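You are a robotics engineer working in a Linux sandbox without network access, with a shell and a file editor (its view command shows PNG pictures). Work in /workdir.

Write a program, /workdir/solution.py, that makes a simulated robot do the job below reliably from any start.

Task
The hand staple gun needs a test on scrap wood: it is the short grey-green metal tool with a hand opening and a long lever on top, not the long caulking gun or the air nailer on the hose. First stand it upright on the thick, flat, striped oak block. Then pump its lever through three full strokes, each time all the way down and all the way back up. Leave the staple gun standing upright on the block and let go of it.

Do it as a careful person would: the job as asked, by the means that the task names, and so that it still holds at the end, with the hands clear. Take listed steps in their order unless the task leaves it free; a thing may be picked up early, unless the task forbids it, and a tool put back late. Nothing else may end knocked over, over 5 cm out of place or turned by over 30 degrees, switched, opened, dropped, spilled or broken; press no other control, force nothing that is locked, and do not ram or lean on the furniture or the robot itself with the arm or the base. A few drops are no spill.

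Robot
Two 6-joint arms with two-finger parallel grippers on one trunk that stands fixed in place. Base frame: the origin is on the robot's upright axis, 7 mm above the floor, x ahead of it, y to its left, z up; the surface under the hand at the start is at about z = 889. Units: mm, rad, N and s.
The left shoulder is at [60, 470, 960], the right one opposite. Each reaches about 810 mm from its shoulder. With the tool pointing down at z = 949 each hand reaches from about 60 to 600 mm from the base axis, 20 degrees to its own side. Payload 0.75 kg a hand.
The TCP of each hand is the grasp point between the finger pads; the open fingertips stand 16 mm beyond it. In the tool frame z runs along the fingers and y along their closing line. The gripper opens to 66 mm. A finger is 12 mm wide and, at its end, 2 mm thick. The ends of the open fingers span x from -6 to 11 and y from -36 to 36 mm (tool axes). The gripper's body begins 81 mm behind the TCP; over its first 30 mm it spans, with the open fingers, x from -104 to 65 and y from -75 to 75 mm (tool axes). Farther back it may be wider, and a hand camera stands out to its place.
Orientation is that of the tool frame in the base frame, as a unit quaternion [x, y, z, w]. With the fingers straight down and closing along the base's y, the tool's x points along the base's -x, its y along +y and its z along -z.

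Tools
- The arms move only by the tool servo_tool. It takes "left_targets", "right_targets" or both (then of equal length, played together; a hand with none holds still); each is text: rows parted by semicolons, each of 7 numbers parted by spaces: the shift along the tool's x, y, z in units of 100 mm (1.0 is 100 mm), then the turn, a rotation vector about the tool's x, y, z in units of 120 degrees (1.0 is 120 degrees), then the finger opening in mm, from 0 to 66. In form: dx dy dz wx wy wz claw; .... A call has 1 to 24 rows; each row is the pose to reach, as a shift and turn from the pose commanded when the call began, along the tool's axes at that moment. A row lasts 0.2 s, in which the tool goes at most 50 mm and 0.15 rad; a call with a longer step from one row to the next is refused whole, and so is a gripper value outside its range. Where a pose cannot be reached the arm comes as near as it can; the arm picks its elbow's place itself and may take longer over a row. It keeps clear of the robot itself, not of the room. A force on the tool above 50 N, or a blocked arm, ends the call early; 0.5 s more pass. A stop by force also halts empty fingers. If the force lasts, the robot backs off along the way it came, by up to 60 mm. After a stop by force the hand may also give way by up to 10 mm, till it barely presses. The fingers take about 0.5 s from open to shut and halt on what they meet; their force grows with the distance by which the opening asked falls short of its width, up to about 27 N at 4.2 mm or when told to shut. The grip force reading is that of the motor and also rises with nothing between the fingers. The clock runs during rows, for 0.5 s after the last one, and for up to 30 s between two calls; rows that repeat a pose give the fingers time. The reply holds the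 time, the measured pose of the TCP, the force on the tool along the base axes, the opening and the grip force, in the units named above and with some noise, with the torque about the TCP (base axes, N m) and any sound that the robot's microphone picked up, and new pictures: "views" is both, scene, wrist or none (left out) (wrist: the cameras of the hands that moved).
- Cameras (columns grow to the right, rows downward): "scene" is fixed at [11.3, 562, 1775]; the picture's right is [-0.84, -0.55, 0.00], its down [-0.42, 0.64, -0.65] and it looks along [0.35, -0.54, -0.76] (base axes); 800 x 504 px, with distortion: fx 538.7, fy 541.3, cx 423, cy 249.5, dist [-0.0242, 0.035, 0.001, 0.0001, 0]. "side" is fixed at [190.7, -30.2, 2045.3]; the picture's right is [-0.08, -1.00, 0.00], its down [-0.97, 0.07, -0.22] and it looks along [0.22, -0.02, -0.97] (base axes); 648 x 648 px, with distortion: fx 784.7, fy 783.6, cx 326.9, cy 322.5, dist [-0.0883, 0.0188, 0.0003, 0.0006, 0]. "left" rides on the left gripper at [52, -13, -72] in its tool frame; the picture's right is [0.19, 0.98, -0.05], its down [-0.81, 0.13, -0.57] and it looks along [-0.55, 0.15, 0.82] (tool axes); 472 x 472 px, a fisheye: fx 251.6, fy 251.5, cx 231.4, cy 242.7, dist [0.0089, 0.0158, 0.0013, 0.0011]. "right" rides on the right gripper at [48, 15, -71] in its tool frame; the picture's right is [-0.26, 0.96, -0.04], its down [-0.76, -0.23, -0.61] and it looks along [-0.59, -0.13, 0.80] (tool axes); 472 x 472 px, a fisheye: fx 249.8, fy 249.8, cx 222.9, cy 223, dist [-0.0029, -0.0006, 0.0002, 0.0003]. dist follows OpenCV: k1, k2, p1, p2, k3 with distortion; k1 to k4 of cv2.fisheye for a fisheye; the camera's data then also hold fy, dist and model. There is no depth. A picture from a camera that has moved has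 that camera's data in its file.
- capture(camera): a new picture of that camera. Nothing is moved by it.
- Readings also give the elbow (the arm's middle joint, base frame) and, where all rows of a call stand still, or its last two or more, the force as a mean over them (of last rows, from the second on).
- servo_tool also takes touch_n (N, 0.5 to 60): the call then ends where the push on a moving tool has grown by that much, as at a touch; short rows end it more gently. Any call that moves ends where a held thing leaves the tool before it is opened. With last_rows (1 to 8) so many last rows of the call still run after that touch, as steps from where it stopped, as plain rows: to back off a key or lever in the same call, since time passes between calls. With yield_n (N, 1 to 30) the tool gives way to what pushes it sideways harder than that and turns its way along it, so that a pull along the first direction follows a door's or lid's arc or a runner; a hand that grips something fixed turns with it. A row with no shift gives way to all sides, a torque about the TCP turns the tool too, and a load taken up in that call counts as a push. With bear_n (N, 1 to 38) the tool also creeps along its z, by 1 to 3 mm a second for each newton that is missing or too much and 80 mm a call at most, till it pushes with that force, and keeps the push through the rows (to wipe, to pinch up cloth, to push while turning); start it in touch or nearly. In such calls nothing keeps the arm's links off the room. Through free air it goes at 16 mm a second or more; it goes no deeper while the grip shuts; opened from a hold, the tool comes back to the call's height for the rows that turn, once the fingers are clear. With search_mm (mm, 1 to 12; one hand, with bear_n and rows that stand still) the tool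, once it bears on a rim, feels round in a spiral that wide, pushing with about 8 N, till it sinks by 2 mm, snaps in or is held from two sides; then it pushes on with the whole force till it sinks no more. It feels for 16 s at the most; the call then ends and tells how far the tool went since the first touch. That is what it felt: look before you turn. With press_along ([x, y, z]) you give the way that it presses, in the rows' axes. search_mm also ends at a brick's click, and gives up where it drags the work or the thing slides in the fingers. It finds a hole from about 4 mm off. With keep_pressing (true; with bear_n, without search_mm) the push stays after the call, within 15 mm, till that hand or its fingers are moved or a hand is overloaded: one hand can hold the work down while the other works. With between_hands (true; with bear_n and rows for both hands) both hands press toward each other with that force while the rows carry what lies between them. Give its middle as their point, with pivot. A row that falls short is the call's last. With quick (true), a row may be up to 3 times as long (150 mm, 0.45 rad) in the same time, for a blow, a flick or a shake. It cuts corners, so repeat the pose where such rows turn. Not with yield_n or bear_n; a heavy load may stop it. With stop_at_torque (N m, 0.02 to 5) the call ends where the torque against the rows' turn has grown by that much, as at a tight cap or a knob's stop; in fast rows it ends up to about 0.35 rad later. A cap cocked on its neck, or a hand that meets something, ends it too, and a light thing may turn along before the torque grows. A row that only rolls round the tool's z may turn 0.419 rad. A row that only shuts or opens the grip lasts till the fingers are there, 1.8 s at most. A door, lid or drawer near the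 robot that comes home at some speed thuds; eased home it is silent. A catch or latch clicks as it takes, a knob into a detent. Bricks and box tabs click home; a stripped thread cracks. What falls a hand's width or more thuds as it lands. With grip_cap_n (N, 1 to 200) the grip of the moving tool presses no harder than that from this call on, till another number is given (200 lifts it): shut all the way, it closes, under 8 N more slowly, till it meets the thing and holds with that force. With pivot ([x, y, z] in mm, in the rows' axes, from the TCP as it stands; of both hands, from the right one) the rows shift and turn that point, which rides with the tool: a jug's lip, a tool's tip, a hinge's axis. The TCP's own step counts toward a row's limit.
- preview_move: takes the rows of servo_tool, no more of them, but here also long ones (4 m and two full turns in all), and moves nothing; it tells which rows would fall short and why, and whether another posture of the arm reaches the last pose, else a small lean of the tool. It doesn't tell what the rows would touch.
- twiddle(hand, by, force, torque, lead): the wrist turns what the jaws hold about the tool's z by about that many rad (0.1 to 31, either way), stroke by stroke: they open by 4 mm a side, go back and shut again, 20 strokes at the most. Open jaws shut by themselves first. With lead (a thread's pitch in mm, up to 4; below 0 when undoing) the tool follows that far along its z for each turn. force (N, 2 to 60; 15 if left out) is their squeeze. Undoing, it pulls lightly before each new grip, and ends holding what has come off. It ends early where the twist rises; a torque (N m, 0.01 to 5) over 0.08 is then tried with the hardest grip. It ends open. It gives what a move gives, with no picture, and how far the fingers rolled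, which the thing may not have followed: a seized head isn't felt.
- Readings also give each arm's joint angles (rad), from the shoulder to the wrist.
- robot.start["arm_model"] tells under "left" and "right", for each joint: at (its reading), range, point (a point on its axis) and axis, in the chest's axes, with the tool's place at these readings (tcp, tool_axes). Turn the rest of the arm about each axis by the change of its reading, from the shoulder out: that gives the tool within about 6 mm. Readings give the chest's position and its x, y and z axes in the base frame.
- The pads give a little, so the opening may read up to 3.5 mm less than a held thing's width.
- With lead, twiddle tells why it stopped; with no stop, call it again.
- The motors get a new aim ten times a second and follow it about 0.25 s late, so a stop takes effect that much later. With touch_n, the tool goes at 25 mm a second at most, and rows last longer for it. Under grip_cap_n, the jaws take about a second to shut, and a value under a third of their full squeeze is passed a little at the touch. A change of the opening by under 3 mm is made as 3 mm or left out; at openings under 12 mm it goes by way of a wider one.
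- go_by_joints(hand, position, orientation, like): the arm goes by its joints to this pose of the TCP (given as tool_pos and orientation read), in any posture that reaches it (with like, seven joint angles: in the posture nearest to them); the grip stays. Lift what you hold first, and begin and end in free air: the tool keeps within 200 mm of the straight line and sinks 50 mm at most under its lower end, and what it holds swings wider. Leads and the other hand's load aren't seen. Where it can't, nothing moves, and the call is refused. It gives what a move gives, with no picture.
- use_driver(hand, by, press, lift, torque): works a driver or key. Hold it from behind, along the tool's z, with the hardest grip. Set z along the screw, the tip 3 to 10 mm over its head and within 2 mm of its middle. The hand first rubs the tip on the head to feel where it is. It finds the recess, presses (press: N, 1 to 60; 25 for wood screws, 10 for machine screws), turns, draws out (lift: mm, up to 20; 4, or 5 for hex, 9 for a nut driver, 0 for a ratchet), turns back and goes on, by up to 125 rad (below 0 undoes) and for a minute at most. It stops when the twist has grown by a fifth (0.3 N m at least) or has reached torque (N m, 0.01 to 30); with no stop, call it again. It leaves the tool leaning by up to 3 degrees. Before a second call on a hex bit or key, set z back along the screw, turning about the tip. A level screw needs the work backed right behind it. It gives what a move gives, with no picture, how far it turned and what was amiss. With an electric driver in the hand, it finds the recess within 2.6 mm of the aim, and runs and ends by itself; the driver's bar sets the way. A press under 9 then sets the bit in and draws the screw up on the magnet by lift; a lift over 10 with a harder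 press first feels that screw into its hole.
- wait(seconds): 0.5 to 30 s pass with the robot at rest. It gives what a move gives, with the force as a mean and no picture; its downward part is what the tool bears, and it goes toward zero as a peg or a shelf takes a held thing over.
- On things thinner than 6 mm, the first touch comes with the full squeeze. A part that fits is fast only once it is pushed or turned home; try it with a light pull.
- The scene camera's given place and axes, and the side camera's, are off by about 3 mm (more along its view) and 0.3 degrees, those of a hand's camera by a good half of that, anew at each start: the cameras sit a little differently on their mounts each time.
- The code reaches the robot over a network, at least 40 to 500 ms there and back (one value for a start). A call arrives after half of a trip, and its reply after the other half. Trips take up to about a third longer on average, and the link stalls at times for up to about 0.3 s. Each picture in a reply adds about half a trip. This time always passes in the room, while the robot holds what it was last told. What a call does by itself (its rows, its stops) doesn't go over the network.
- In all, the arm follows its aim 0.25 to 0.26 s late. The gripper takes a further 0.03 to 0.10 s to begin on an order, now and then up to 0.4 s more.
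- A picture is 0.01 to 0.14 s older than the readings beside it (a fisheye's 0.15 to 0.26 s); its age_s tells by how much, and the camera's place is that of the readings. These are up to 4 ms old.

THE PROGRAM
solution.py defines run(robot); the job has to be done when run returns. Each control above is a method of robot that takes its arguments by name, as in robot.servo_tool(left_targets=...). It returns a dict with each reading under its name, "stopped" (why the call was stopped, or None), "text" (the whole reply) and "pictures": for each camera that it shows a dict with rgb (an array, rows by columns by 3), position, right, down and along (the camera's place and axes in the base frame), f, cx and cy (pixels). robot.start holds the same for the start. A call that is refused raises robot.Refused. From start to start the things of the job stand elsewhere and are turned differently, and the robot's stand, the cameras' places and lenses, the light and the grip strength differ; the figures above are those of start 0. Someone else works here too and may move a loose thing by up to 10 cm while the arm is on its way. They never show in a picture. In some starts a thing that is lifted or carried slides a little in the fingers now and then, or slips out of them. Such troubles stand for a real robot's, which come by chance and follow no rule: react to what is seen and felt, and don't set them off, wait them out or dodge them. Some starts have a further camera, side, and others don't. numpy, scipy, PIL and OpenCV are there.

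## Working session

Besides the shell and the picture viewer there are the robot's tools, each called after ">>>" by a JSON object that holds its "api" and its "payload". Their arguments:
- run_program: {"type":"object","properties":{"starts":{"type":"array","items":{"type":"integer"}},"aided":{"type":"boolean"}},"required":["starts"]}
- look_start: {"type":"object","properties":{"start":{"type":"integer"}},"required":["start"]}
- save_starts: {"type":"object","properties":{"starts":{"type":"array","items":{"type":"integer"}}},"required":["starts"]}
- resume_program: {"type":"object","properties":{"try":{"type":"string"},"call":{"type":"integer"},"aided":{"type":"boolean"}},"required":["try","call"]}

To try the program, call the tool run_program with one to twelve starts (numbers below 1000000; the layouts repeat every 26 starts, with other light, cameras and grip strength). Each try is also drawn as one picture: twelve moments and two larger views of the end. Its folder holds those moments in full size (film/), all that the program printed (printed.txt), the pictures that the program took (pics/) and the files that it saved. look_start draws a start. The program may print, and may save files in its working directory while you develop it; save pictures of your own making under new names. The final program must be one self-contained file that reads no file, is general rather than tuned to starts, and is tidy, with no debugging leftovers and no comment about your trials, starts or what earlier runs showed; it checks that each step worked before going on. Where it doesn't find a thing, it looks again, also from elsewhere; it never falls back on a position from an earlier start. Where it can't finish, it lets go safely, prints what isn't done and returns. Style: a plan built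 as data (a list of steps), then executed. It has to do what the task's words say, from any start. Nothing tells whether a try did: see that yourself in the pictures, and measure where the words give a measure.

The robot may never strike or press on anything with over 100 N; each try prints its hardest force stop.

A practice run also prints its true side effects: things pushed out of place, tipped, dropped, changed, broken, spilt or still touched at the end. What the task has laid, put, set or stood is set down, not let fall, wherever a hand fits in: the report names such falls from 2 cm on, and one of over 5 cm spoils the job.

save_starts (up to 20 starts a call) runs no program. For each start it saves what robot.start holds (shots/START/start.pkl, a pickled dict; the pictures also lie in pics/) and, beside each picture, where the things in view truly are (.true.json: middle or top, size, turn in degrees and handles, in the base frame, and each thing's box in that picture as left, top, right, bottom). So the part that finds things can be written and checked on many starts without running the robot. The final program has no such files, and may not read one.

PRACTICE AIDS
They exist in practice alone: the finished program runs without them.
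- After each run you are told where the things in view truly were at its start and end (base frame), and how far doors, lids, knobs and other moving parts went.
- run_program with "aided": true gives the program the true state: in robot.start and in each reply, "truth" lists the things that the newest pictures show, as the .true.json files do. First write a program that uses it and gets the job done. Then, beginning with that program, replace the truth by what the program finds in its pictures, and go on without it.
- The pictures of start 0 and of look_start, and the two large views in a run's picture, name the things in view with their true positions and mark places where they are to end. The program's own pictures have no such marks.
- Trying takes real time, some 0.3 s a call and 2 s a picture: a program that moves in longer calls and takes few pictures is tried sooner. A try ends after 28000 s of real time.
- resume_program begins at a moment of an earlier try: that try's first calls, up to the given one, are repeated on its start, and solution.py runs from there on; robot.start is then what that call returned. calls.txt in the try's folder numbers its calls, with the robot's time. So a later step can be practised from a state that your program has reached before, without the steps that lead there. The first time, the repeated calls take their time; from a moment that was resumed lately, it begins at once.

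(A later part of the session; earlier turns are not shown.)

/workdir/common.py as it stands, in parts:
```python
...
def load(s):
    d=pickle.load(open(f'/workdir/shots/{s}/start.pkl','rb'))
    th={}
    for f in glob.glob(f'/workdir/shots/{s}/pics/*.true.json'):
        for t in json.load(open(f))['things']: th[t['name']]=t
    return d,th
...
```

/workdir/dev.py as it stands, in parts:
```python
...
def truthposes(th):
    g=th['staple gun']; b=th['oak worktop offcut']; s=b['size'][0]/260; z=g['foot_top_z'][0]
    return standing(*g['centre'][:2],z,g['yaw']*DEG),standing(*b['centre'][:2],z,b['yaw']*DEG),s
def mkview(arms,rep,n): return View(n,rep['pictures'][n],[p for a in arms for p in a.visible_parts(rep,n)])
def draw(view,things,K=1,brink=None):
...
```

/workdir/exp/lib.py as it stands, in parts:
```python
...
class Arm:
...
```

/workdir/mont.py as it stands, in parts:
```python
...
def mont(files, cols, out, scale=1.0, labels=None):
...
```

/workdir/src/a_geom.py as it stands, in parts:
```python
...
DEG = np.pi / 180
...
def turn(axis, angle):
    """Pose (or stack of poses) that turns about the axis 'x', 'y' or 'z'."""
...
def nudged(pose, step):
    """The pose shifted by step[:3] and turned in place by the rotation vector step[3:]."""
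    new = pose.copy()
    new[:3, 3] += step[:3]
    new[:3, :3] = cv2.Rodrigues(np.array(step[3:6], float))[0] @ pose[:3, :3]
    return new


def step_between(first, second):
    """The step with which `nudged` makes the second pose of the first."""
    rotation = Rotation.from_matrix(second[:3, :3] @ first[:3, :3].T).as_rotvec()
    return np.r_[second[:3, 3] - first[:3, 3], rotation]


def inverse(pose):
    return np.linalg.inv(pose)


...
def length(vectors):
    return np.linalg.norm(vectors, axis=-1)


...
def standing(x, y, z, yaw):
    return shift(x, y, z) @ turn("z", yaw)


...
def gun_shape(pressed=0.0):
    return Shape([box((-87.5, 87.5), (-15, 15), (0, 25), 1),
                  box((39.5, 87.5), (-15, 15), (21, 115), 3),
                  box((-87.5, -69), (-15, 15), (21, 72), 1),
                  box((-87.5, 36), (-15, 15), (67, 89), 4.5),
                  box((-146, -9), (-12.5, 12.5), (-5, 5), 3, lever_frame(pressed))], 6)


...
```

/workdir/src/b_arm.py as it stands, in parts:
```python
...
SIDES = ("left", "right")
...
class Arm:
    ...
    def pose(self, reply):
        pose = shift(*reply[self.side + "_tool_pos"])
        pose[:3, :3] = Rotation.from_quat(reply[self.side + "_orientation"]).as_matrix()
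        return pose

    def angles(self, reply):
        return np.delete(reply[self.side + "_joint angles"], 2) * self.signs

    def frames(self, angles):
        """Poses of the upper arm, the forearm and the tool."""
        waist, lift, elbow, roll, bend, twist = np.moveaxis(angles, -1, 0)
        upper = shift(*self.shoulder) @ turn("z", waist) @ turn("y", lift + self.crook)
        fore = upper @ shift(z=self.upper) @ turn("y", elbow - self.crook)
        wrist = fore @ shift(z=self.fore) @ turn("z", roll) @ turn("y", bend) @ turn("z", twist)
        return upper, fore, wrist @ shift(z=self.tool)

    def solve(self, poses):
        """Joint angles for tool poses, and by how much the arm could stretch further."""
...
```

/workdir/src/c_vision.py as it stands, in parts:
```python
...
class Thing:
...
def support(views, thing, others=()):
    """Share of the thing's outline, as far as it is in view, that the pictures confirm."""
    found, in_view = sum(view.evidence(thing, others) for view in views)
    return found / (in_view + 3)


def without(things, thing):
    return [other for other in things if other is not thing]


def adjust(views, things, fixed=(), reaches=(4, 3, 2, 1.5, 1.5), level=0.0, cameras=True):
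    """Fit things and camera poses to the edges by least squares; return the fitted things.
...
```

```bash
cd /workdir && cat common.py dev.py t_vis.py mont.py exp/lib.py exp/e3.py
```

```text
import pickle, json, glob, os, sys
import numpy as np
def starts(): return sorted(int(x) for x in os.listdir('/workdir/shots'))
def load(s):
    d=pickle.load(open(f'/workdir/shots/{s}/start.pkl','rb'))
    th={}
    for f in glob.glob(f'/workdir/shots/{s}/pics/*.true.json'):
        for t in json.load(open(f))['things']: th[t['name']]=t
    return d,th
def project(c,P):
    P=np.asarray(P,float); d=P-np.asarray(c['position'])
    x=d@np.asarray(c['right']); y=d@np.asarray(c['down']); z=d@np.asarray(c['along'])
    k=c['dist']
    if c['model']=='fisheye':
        r=np.hypot(x,y)+1e-9; t=np.arctan2(r,z); t2=t*t
        g=t*(1+t2*(k[0]+t2*(k[1]+t2*(k[2]+t2*k[3]))))/r
        u,v=x*g,y*g
    else:
        x=x/z;y=y/z;r2=x*x+y*y; g=1+r2*(k[0]+r2*(k[1]+r2*k[4]))
        u=x*g+2*k[2]*x*y+k[3]*(r2+2*x*x); v=y*g+k[2]*(r2+2*y*y)+2*k[3]*x*y
    return np.stack([c['f']*u+c['cx'],c['fy']*v+c['cy']],-1)
import glob,time,sys,os
os.environ.setdefault('OPENBLAS_NUM_THREADS','1')
for _f in sorted(glob.glob('/workdir/src/*.py')): exec(compile(open(_f).read(),_f,'exec'))
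cv2.setNumThreads(1)
from common import load,starts,pickle
from mont import mont
np.set_printoptions(suppress=True,precision=2,linewidth=200)
def truthposes(th):
    g=th['staple gun']; b=th['oak worktop offcut']; s=b['size'][0]/260; z=g['foot_top_z'][0]
    return standing(*g['centre'][:2],z,g['yaw']*DEG),standing(*b['centre'][:2],z,b['yaw']*DEG),s
def mkview(arms,rep,n): return View(n,rep['pictures'][n],[p for a in arms for p in a.visible_parts(rep,n)])
def draw(view,things,K=1,brink=None):
    im=view.picture['rgb'][...,::-1]; im=(255*(im/255.)**0.75).astype('uint8'); im[...,2]=np.where(view.clear>0,im[...,2],im[...,2]//2+70)
    im=cv2.resize(im,None,fx=K,fy=K,interpolation=cv2.INTER_CUBIC)
    for t in things:
        _,px,_,_,o=view.outline(t,without(things,t))
        for (u,v),oo in zip((px+.5)*K,o):
            if oo or K>1: cv2.circle(im,(int(u),int(v)),1,(0,255,0) if oo else (255,0,0),-1)
    if brink is not None:
        for u,v in (view.project(place(brink,[[0,y,0] for y in range(-300,700,20)]))+.5)*K: cv2.circle(im,(int(u),int(v)),2,(255,255,0),-1)
    return im
def err(t,T,sym=False):
    d=t.pose[:3,3]-T[:3,3]; a=wrapped(yaw_of(t.pose)-yaw_of(T)); a=wrapped(2*a)/2 if sym else a
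    return np.r_[d,a/DEG].round(1)
from dev import *
def one(s):
    d,th=load(s); t0=time.time()
    arms=[Arm(d,h) for h in SIDES]; views=[mkview(arms,d,n) for n in ('scene','side')]
    gun,block=find_work(views[0],views); t1=time.time()
    cl=find_clutter(views,gun,block); t2=time.time(); br=find_brink(views,gun,block); t3=time.time()
    o=f'{s} t {t1-t0:.0f} {t2-t1:.0f} {t3-t2:.0f} sup '+str(np.array([support([v],t,without([gun,block],t)) for t in (gun,block) for v in views]))+str(np.array([support(views,t,without([gun,block,*cl],t)) for t in cl]))
    if th:
        G,B,sc=truthposes(th); o+=f' gun {err(gun,G)} blk {err(block,B,1)} s {gun.size-sc:.3f}'
    pickle.dump(dict(gun=gun.pose,block=block.pose,size=gun.size,cl=[(c.shape is BOARD,c.pose) for c in cl],brink=br),open(f'v/w{s}.pkl','wb'))
    cv2.imwrite(f'v/o{s}.png',draw(views[0],[gun,block,*cl],1,br))
    return o
if __name__=='__main__':
    from multiprocessing import Pool
    for o in Pool(2).imap(one,[int(x) for x in sys.argv[1:]] or starts()): print(o,flush=True)
import cv2, sys, numpy as np
def mont(files, cols, out, scale=1.0, labels=None):
    ims=[cv2.imread(f) if isinstance(f,str) else f for f in files]
    ims=[cv2.resize(i,None,fx=scale,fy=scale,interpolation=cv2.INTER_AREA if scale<1 else cv2.INTER_CUBIC) for i in ims]
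    h=max(i.shape[0] for i in ims); w=max(i.shape[1] for i in ims)
    rows=(len(ims)+cols-1)//cols
    M=np.zeros((rows*h,cols*w,3),np.uint8)
    for k,i in enumerate(ims):
        r,c=divmod(k,cols); M[r*h:r*h+i.shape[0],c*w:c*w+i.shape[1]]=i
        if labels: cv2.putText(M,str(labels[k]),(c*w+4,r*h+18),0,0.6,(0,255,255),2)
    cv2.imwrite(out,M)
if __name__=='__main__':
    for j in range(0,26,6):
        ss=list(range(j,min(j+6,26)))
        mont([f'shots/{s}/pics/000_scene.png' for s in ss],2,f'v/scene{j}.png',1.0,ss)
        mont([f'shots/{s}/pics/000_side.png' for s in ss],3,f'v/side{j}.png',0.9,ss)
import numpy as np, pickle
from scipy.spatial.transform import Rotation as Rot
np.set_printoptions(suppress=True,precision=2,linewidth=200)
def rz(a): return Rot.from_rotvec([0,0,a]).as_matrix()
def ry(a): return Rot.from_rotvec([0,a,0]).as_matrix()
def rx(a): return Rot.from_rotvec([a,0,0]).as_matrix()
class Arm:
    def __init__(s,robot,side):
        s.r=robot; s.side=side; s.last=robot.start; s.p,s.R=s.meas(); s.open=66
    def meas(s):
        return np.array(s.last[s.side+'_tool_pos']),Rot.from_quat(s.last[s.side+'_orientation']).as_matrix()
    def rows(s,poses,op):
        return ';'.join(' '.join('%.5f'%v for v in [*(s.R.T@(p-s.p)/100),*(Rot.from_matrix(s.R.T@R).as_rotvec()/np.radians(120)),op]) for p,R in poses)
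    def go(s,p=None,R=None,op=None,step=30,hold=0,**kw):
        p=s.p if p is None else np.array(p,float); R=s.R if R is None else R
        if op is not None: s.open=op
        w=Rot.from_matrix(s.R.T@R).as_rotvec()
        n=int(max(1,np.ceil(np.linalg.norm(p-s.p)/step),np.ceil(np.linalg.norm(w)/0.12)))
        poses=[(s.p+(p-s.p)*k/n,s.R@Rot.from_rotvec(w*k/n).as_matrix()) for k in range(1,n+1)]+[(p,R)]*hold
        while poses:
            ch,poses=poses[:24],poses[24:]
            k=dict(kw)
            if poses: k.pop('views',None)
            s.last=s.r.servo_tool(**{s.side+'_targets':s.rows(ch,s.open)},**k)
            s.p,s.R=ch[-1]
            if s.last['stopped']:
                print('STOP',s.last['stopped']); s.p,s.R=s.meas(); break
        return s.last
    def log(s,tag):
        p,R=s.meas(); L=s.last
        t={x['name']:x for x in L.get('truth',[])}
        g=t.get('staple gun',{}); l=t.get('staple gun lever',{})
        print(tag,'t',L['time_s'],'p',p,'err',p-s.p,'rot',np.degrees(Rot.from_matrix(R@s.R.T).as_rotvec()).round(1),'F',L[s.side+'_wrist_force'],'op',L[s.side+'_opening'],L[s.side+'_grip_force'],'| gun',g.get('centre'),g.get('yaw'),g.get('tilt'),'lev',l.get('now'))
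def gunframe(rep):
    t={x['name']:x for x in rep['truth']}
    g=t['staple gun']; sc=g['size'][0]/175
    return np.array([*g['centre'][:2],g['foot_top_z'][0]]),rz(np.radians(g['yaw'])),sc
def grasp(G,x,z,pitch,flip=False):
    o,Rg,sc=G
    R=Rg@ry(np.pi-np.radians(pitch))
    if flip: R=R@rz(np.pi)
    return o+Rg@np.array([x,0,z])*sc,R
SH={'left':np.array([60,470,960.]),'right':np.array([60,-470,960.])}; SG={'left':-1,'right':1}
def fk(side,q):
    A=rz(q[0]); e=SH[side]+A@ry(q[1])@[59.55,0,300]; F=A@ry(q[1]+q[2]); w=e+300*F[:,2]
    R=F@rz(q[3])@ry(q[4])@rz(q[5]); return w+199.7*R[:,2],R
def ik(side,p,R):
    w=p-199.7*R[:,2]-SH[side]; q0=np.arctan2(w[1],w[0]); d=np.linalg.norm(w); a=305.85;b=300
    if d>605: print('OUT',d); d=605
    t=np.arctan2(np.hypot(w[0],w[1]),w[2]); q1=t-np.arccos((a*a+d*d-b*b)/2/a/d)-0.196; f=t+np.arccos((b*b+d*d-a*a)/2/b/d)
    M=(rz(q0)@ry(f)).T@R
    return np.array([q0,q1,f-q1,np.arctan2(M[1,2],M[0,2]),np.arccos(M[2,2]),np.arctan2(M[2,1],-M[2,0])])
def qread(a):
    q=np.array(a.last[a.side+'_joint angles'])[[0,1,3,4,5,6]]; q[[0,3,5]]*=SG[a.side]; return q
def run(robot):
    a=Arm(robot,'left'); G=gunframe(robot.start)
    print(qread(a),ik('left',a.p,a.R))
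    a.go(np.r_[a.p[:2],G[0][2]+270],op=0,step=45)
    for pitch,roll in ((60,0),(68,90)):
        o,Rg,sc=G=gunframe(a.last)
        def arc(ang,r=115): return o+sc*Rg@(np.array([46.8,0,109.5])+ry(ang)@[-r,0,5])
        top=arc(np.radians(18)); d=top-SH['left']; hd=np.arctan2(d[1],d[0])
        R=rz(hd)@ry(np.radians(180-pitch))@rz(np.radians(roll)); tip=np.array([9,0,16]) if roll==0 else np.array([2,0,16])
        print('TEST',pitch,roll,'heading',np.degrees(hd).round(),'top',top,'bottom',arc(np.radians(-6)))
        a.go(top+[0,0,70]-R@tip,R,step=45)
        a.go(top+[0,0,25]-R@tip,R,views='both')
        path=[a.p]; last=None
        for k in range(16):
            p,Rm=a.meas(); t=p+Rm@tip
            ang=np.clip(np.arcsin(((t[2]-6-o[2])/sc-114.5)/115),np.radians(-6),np.radians(18))
            e=arc(ang)-t; e[2]=-12
            a.go(a.p+e,step=8); path.append(a.p)
            p,Rm=a.meas(); t2=p+Rm@tip; T={x['name']:x for x in a.last['truth']}; g=T['staple gun']
            print(k,'tip',(Rg.T@(t2-o)).round(1),'dq',np.degrees(qread(a)-ik('left',a.p,a.R)).round(1),'F',a.last['left_wrist_force'],'gun',(Rg.T@(g['centre']-o)).round(),g['tilt'],T['staple gun lever']['now'])
            if a.last['stopped'] or (t[2]-t2[2]<1.5 and k>3): break
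        a.go(views='both')
        a.last=robot.servo_tool(left_targets=a.rows([(p,R) for p in path[::-1]],0)); a.p=path[0]
        a.go(a.p+[0,0,50]); a.log('up')
```

```bash
cd /workdir && python -c "
from mont import mont
ss=[1,4,8,12,21,30]
mont([f'v/o{s}.png' for s in ss],2,'v/a.png',1.0,ss)"
```

```text
(no output)
```

View /workdir/v/a.png

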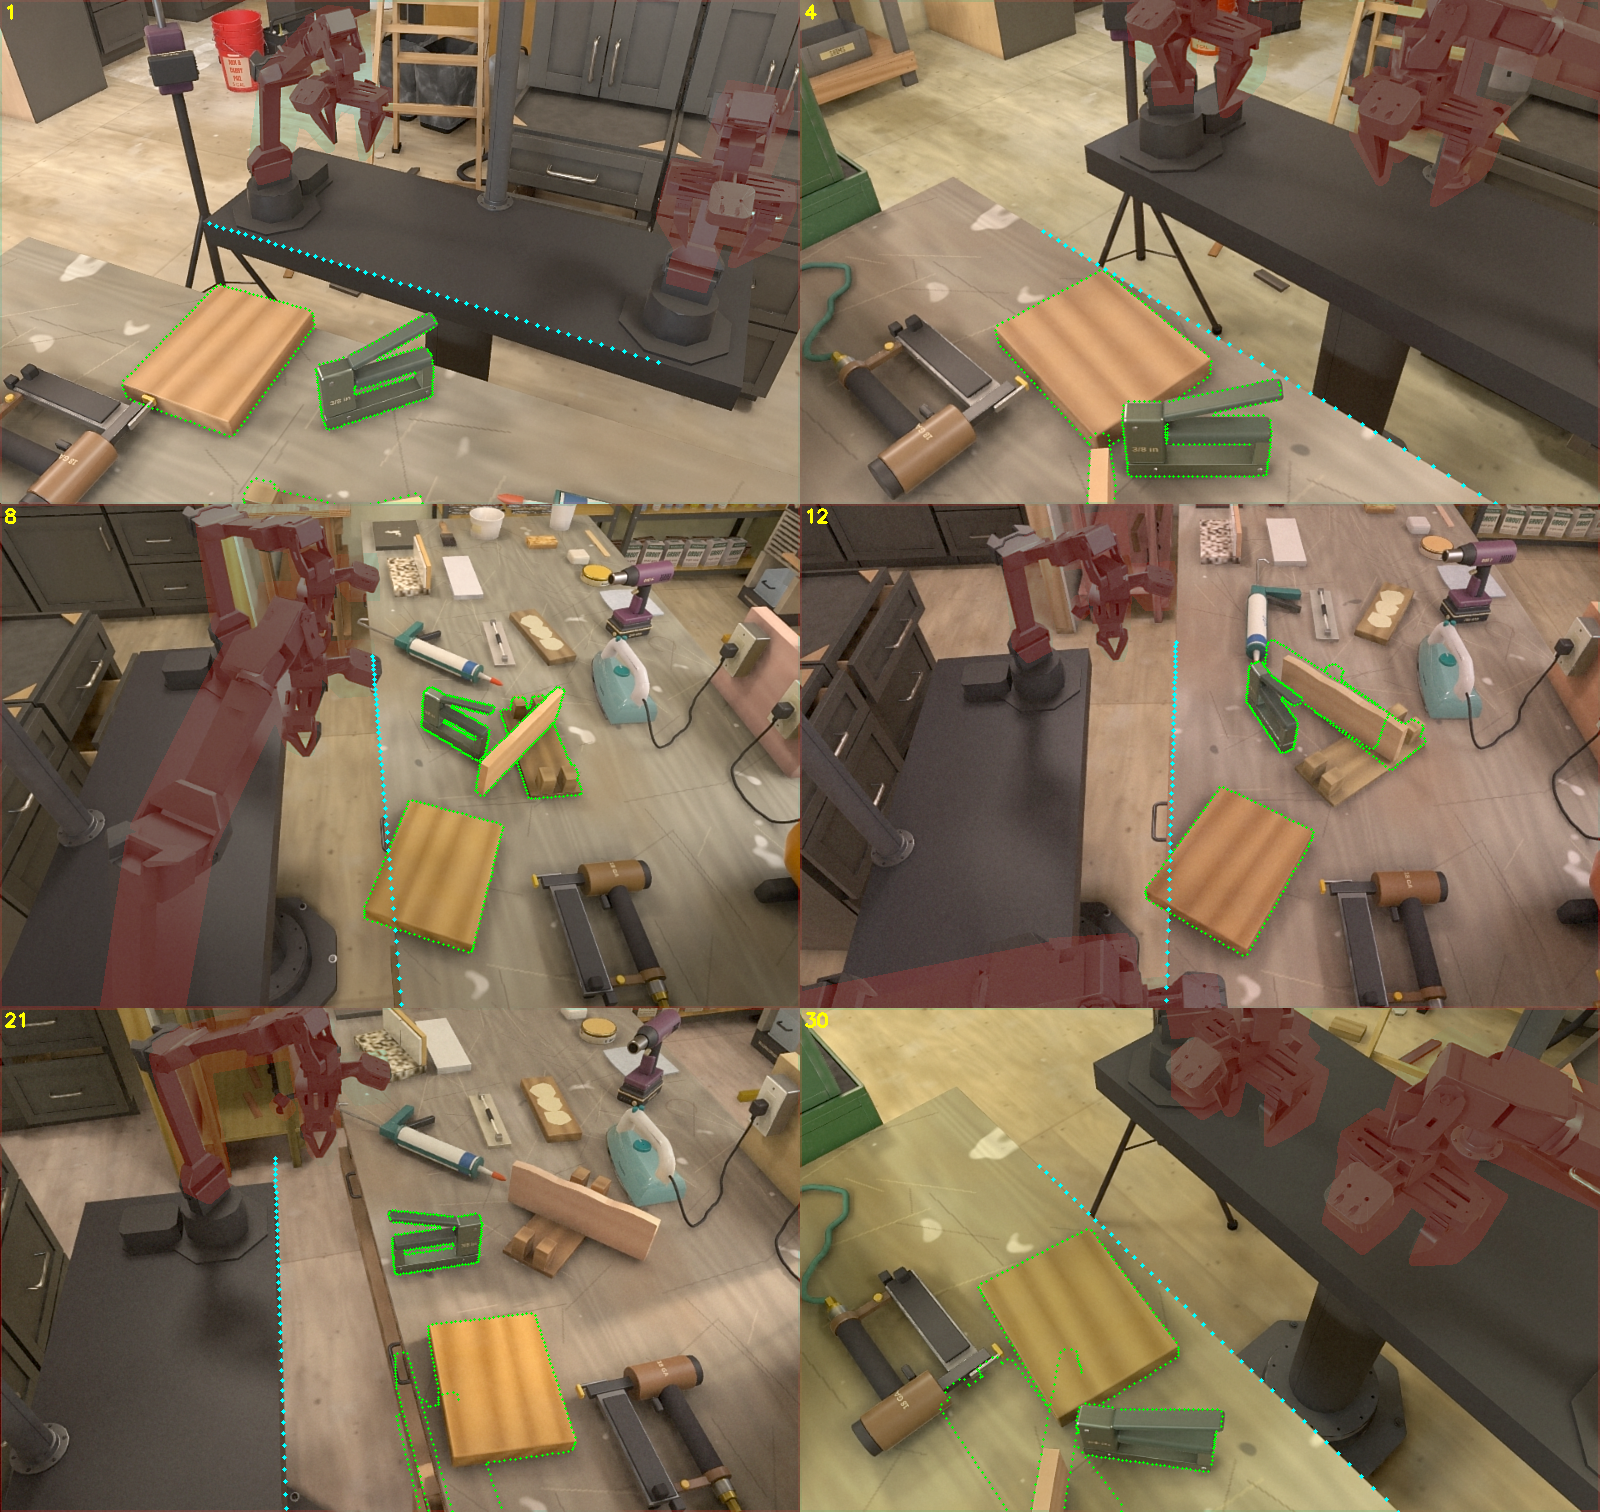

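```bash
cd /workdir && cat exp/e4.py && cat > t_w.py <<'E'
from dev import *
ims=[]
for s in (3,4,8,9,16,24):
    D=pickle.load(open(f'runs/006_start{s}/survey.pkl','rb')); d=D['start']
    arms=[Arm(d,h) for h in SIDES]
    th={t['name']:t for t in d['truth']}; G,B,sc=truthposes(th)
    things=[Thing(gun_shape(),'steel',G,sc),Thing(BLOCK,'wood',B,sc)]
    for a in arms:
        r=D[a.side]; q=a.angles(r)
        v=mkview(arms,r,a.side); t0=time.time(); m=aim(v,things); adjust([v],[],things)
        print(s,a.side,list(r['pictures']),'fk',step_between(a.frames(q)[2],a.pose(r)),'ik',np.abs(a.solve(a.pose(r))[0]-q).max().round(3),'cam',step_between(v.given,v.pose)/[1,1,1,DEG,DEG,DEG],round(m,2),[support([v],t,without(things,t)).round(2) for t in things],round(time.time()-t0,1))
        ims.append(draw(v,things))
mont(ims,4,'v/a.png',1.0)
E
python t_w.py
```

```text
def run(robot):
    out={'start':robot.start}
    for side,sg in (('left',1),('right',-1)):
        a=Arm(robot,side)
        a.go([320,sg*320,1290],rz(np.radians(-sg*35))@ry(np.radians(180-38)),step=45,hold=1,views='wrist'); a.log(side)
        out[side]=a.last
    pickle.dump(out,open('survey.pkl','wb'))
3 left ['left'] fk [-0.02 -0.28  0.07 -0.    0.   -0.  ] ik 0.002 cam [-2.87  3.03  3.56 -0.07 -0.87 -0.71] 1.85 [np.float64(0.86), np.float64(0.84)] 0.1
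3 right ['right'] fk [-0.21  0.14  0.16  0.   -0.   -0.  ] ik 0.003 cam [-1.69  0.08  3.73  2.18 -0.07 -0.12] 1.79 [np.float64(0.8), np.float64(0.88)] 0.1
4 left ['left'] fk [-0.27 -0.3  -0.05 -0.    0.    0.  ] ik 0.002 cam [-1.41 -0.21  6.54  0.16  0.32  0.64] 1.98 [np.float64(0.73), np.float64(0.88)] 0.1
4 right ['right'] fk [-0.21  0.17 -0.07  0.   -0.    0.  ] ik 0.003 cam [ 1.96 -4.67  0.6  -2.31 -0.73  1.24] 2.25 [np.float64(0.84), np.float64(0.92)] 0.1
8 left ['left'] fk [ 0.37  0.29 -0.14 -0.   -0.    0.  ] ik 0.003 cam [ 0.69  1.72 -3.29  1.62 -0.39  1.57] 1.91 [np.float64(0.69), np.float64(0.83)] 0.1
8 right ['right'] fk [-0.11  0.31 -0.11  0.   -0.   -0.  ] ik 0.003 cam [-4.29 -3.38  4.47 -0.94  1.79 -0.24] 1.9 [np.float64(0.85), np.float64(0.88)] 0.1
9 left ['left'] fk [-0.21 -0.01 -0.07 -0.   -0.    0.  ] ik 0.002 cam [ 1.03  5.98  0.76 -0.14  1.2  -1.01] 1.48 [np.float64(0.73), np.float64(0.77)] 0.1
9 right ['right'] fk [ 0.05 -0.11 -0.01  0.    0.   -0.  ] ik 0.003 cam [-9.47 -1.23  6.03  2.07 -0.57  1.73] 1.43 [np.float64(0.71), np.float64(0.89)] 0.1
16 left ['left'] fk [ 0.07 -0.23 -0.17  0.   -0.   -0.  ] ik 0.001 cam [-3.75  4.57  9.74 -2.07  0.26  0.4 ] 1.41 [np.float64(0.89), np.float64(0.74)] 0.1
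16 right ['right'] fk [-0.14 -0.04  0.   -0.   -0.   -0.  ] ik 0.002 cam [ 0.81 -2.03  0.5   0.88  3.5  -2.65] 1.53 [np.float64(0.83), np.float64(0.88)] 0.1
24 left ['left'] fk [-0.13  0.19  0.68 -0.   -0.    0.  ] ik 0.002 cam [-10.42  -1.21   1.19  -2.    -0.74   1.79] 2.2 [np.float64(0.84), np.float64(0.84)] 0.1
24 right ['right'] fk [ 0.21 -0.06 -0.12  0.   -0.    0.  ] ik 0.002 cam [-2.64 -2.4   5.45  3.08  2.79  0.52] 1.64 [np.float64(0.75), np.float64(0.93)] 0.1
```

View /workdir/v/a.png

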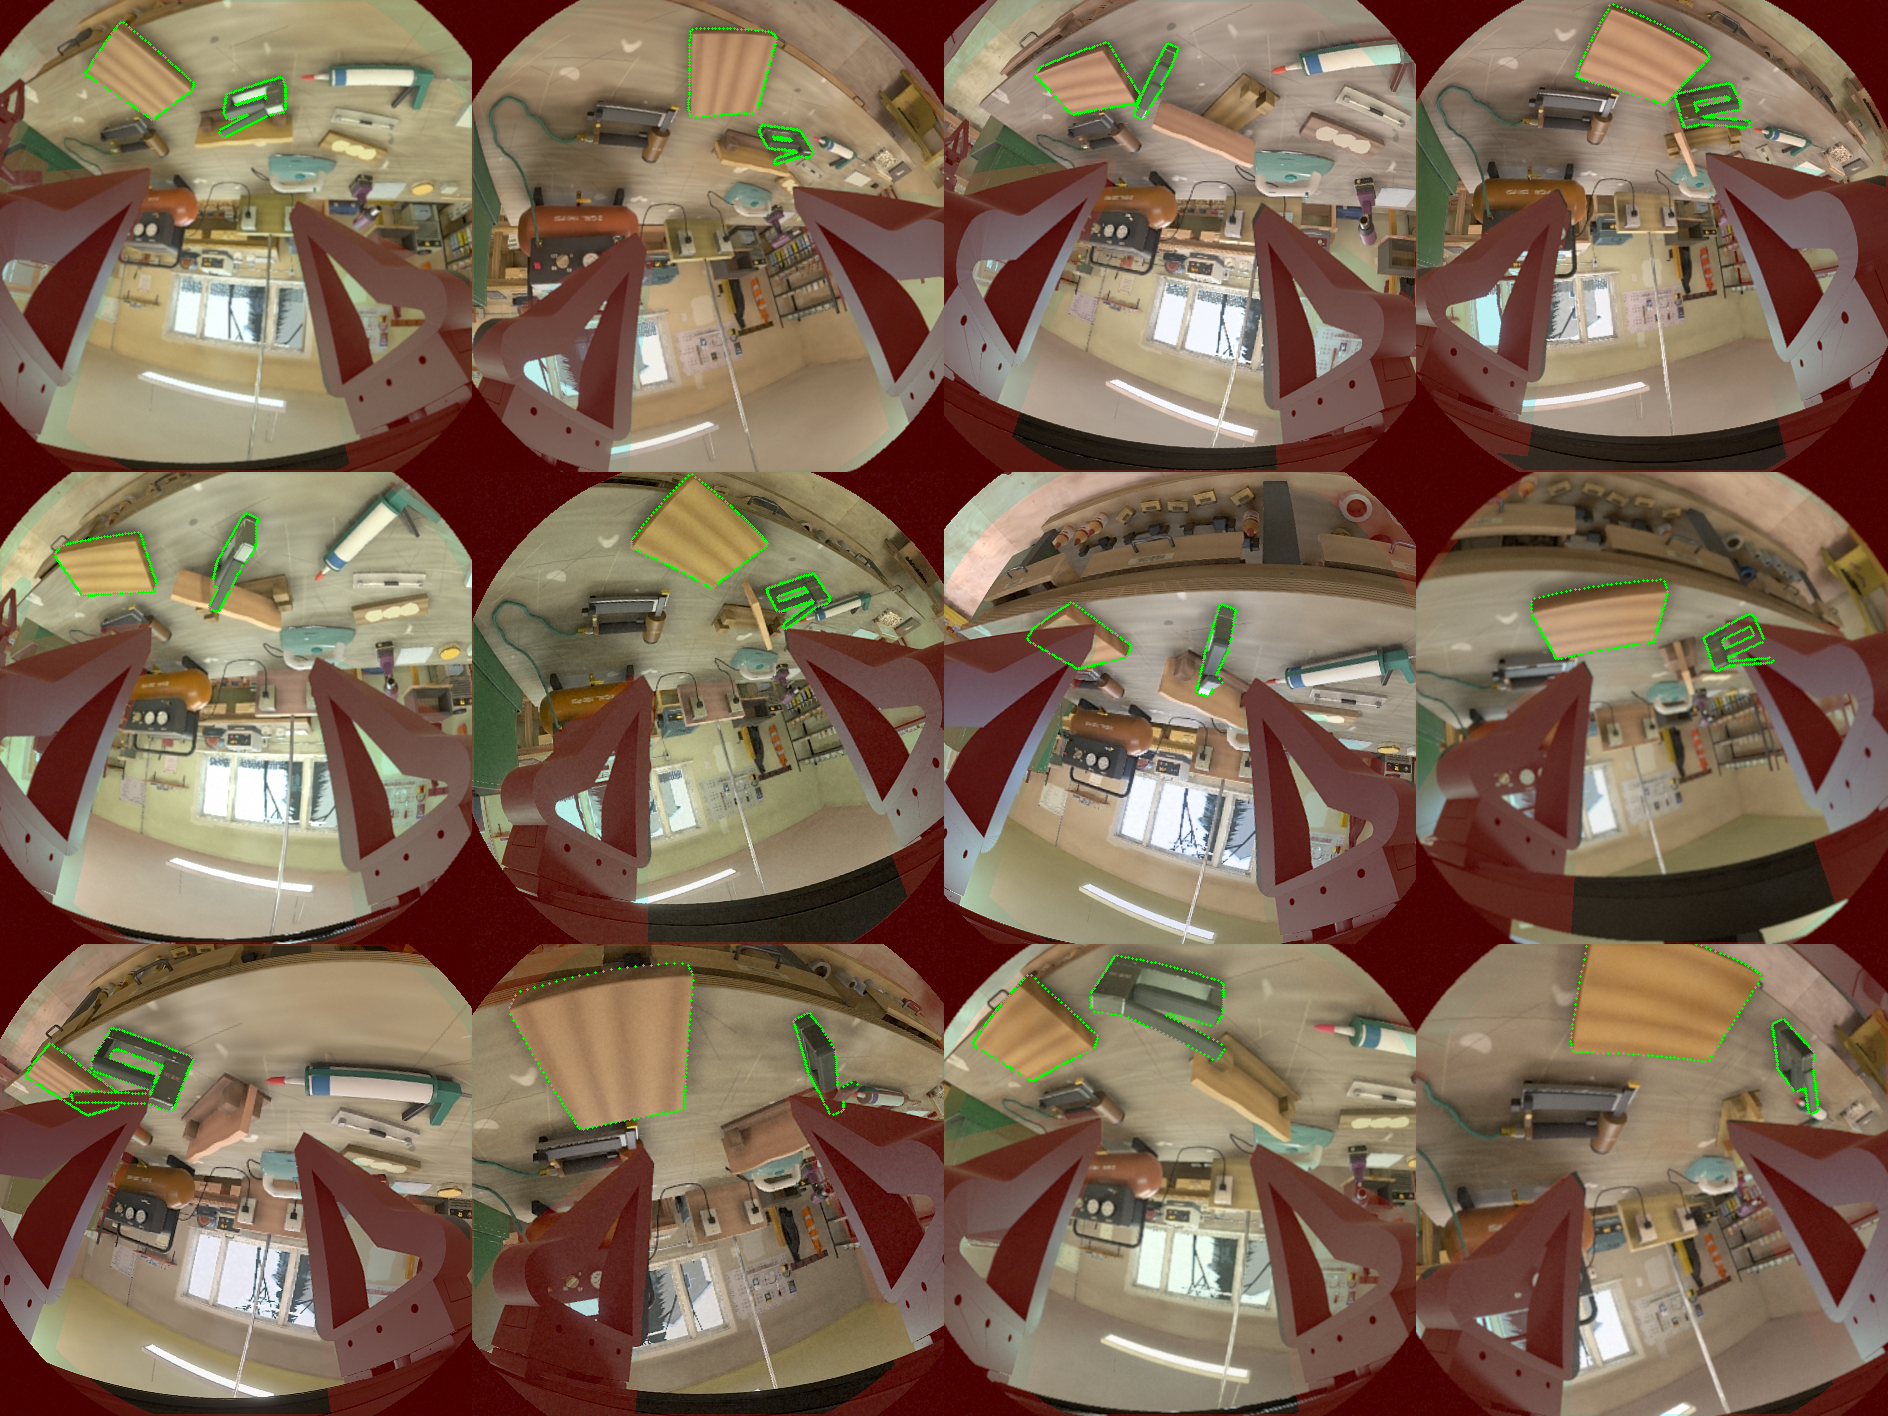

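```bash
cd /workdir
cat > exp/e5.py <<'E'
import pickle
def run(robot):
    out={'start':robot.start,'log':[]}
    arms=[Arm(robot.start,s) for s in SIDES]
    cmd={a.side:a.pose(robot.start) for a in arms}
    def go(a,goal,op=0,pace=40):
        q0,q1=a.solve(cmd[a.side])[0],a.solve(goal)[0]
        fine=a.frames(np.linspace(q0,q1,41))[2]
        st=np.array([step_between(x,y) for x,y in zip(fine,fine[1:])])
        n=int(np.ceil(40*max(length(st[:,:3]).max()/pace,length(st[:,3:]).max()/0.13,1e-3)))
        poses=a.frames(np.linspace(q0,q1,n+1)[1:])[2]
        for k in range(0,n,24):
            rel=inverse(cmd[a.side])@poses[k:k+24]
            rows=np.c_[rel[:,:3,3]/100,Rotation.from_matrix(rel[:,:3,:3]).as_rotvec()/(120*DEG),np.full(len(rel),op)]
            r=robot.servo_tool(**{a.side+'_targets':';'.join(' '.join('%.6f'%v for v in row) for row in rows)})
            cmd[a.side]=poses[k:k+24][-1]
            if r['stopped']: print('STOP',r['stopped'])
        out['log'].append((a.side,q1,a.angles(r),r['text'],r[a.side+'_wrist_force']))
        return r
    S={}
    for a,sg in zip(arms,(1,-1)):
        S[a.side]=standing(330,sg*340,1280,-sg*42*DEG)@turn('y',np.pi-24*DEG)
        r=go(a,S[a.side])
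    r=dict(r); r['pictures']={}
    for n in robot.start['pictures']: r['pictures'].update(robot.capture(camera=n)['pictures'])
    out['survey']=r
    for a,sg in zip(arms,(1,-1)):
        P=standing(520,sg*300,1240,-sg*20*DEG)@turn('y',np.pi-30*DEG)
        for st in ([0,0,0,0,0,0],[30,30,30,.1,.1,.3],[0,0,0,0,0,0],[-30,-30,0,-.1,-.1,-.3],[0,0,0,0,0,0],[0,0,30,0,.15,0],[0,0,0,0,0,0]):
            go(a,nudged(P,np.array(st,float)),pace=15)
        go(a,S[a.side])
    pickle.dump(out,open('survey.pkl','wb'))
E
cat src/a_geom.py src/b_arm.py src/c_vision.py exp/e5.py > solution.py
```

```text
(no output)
```

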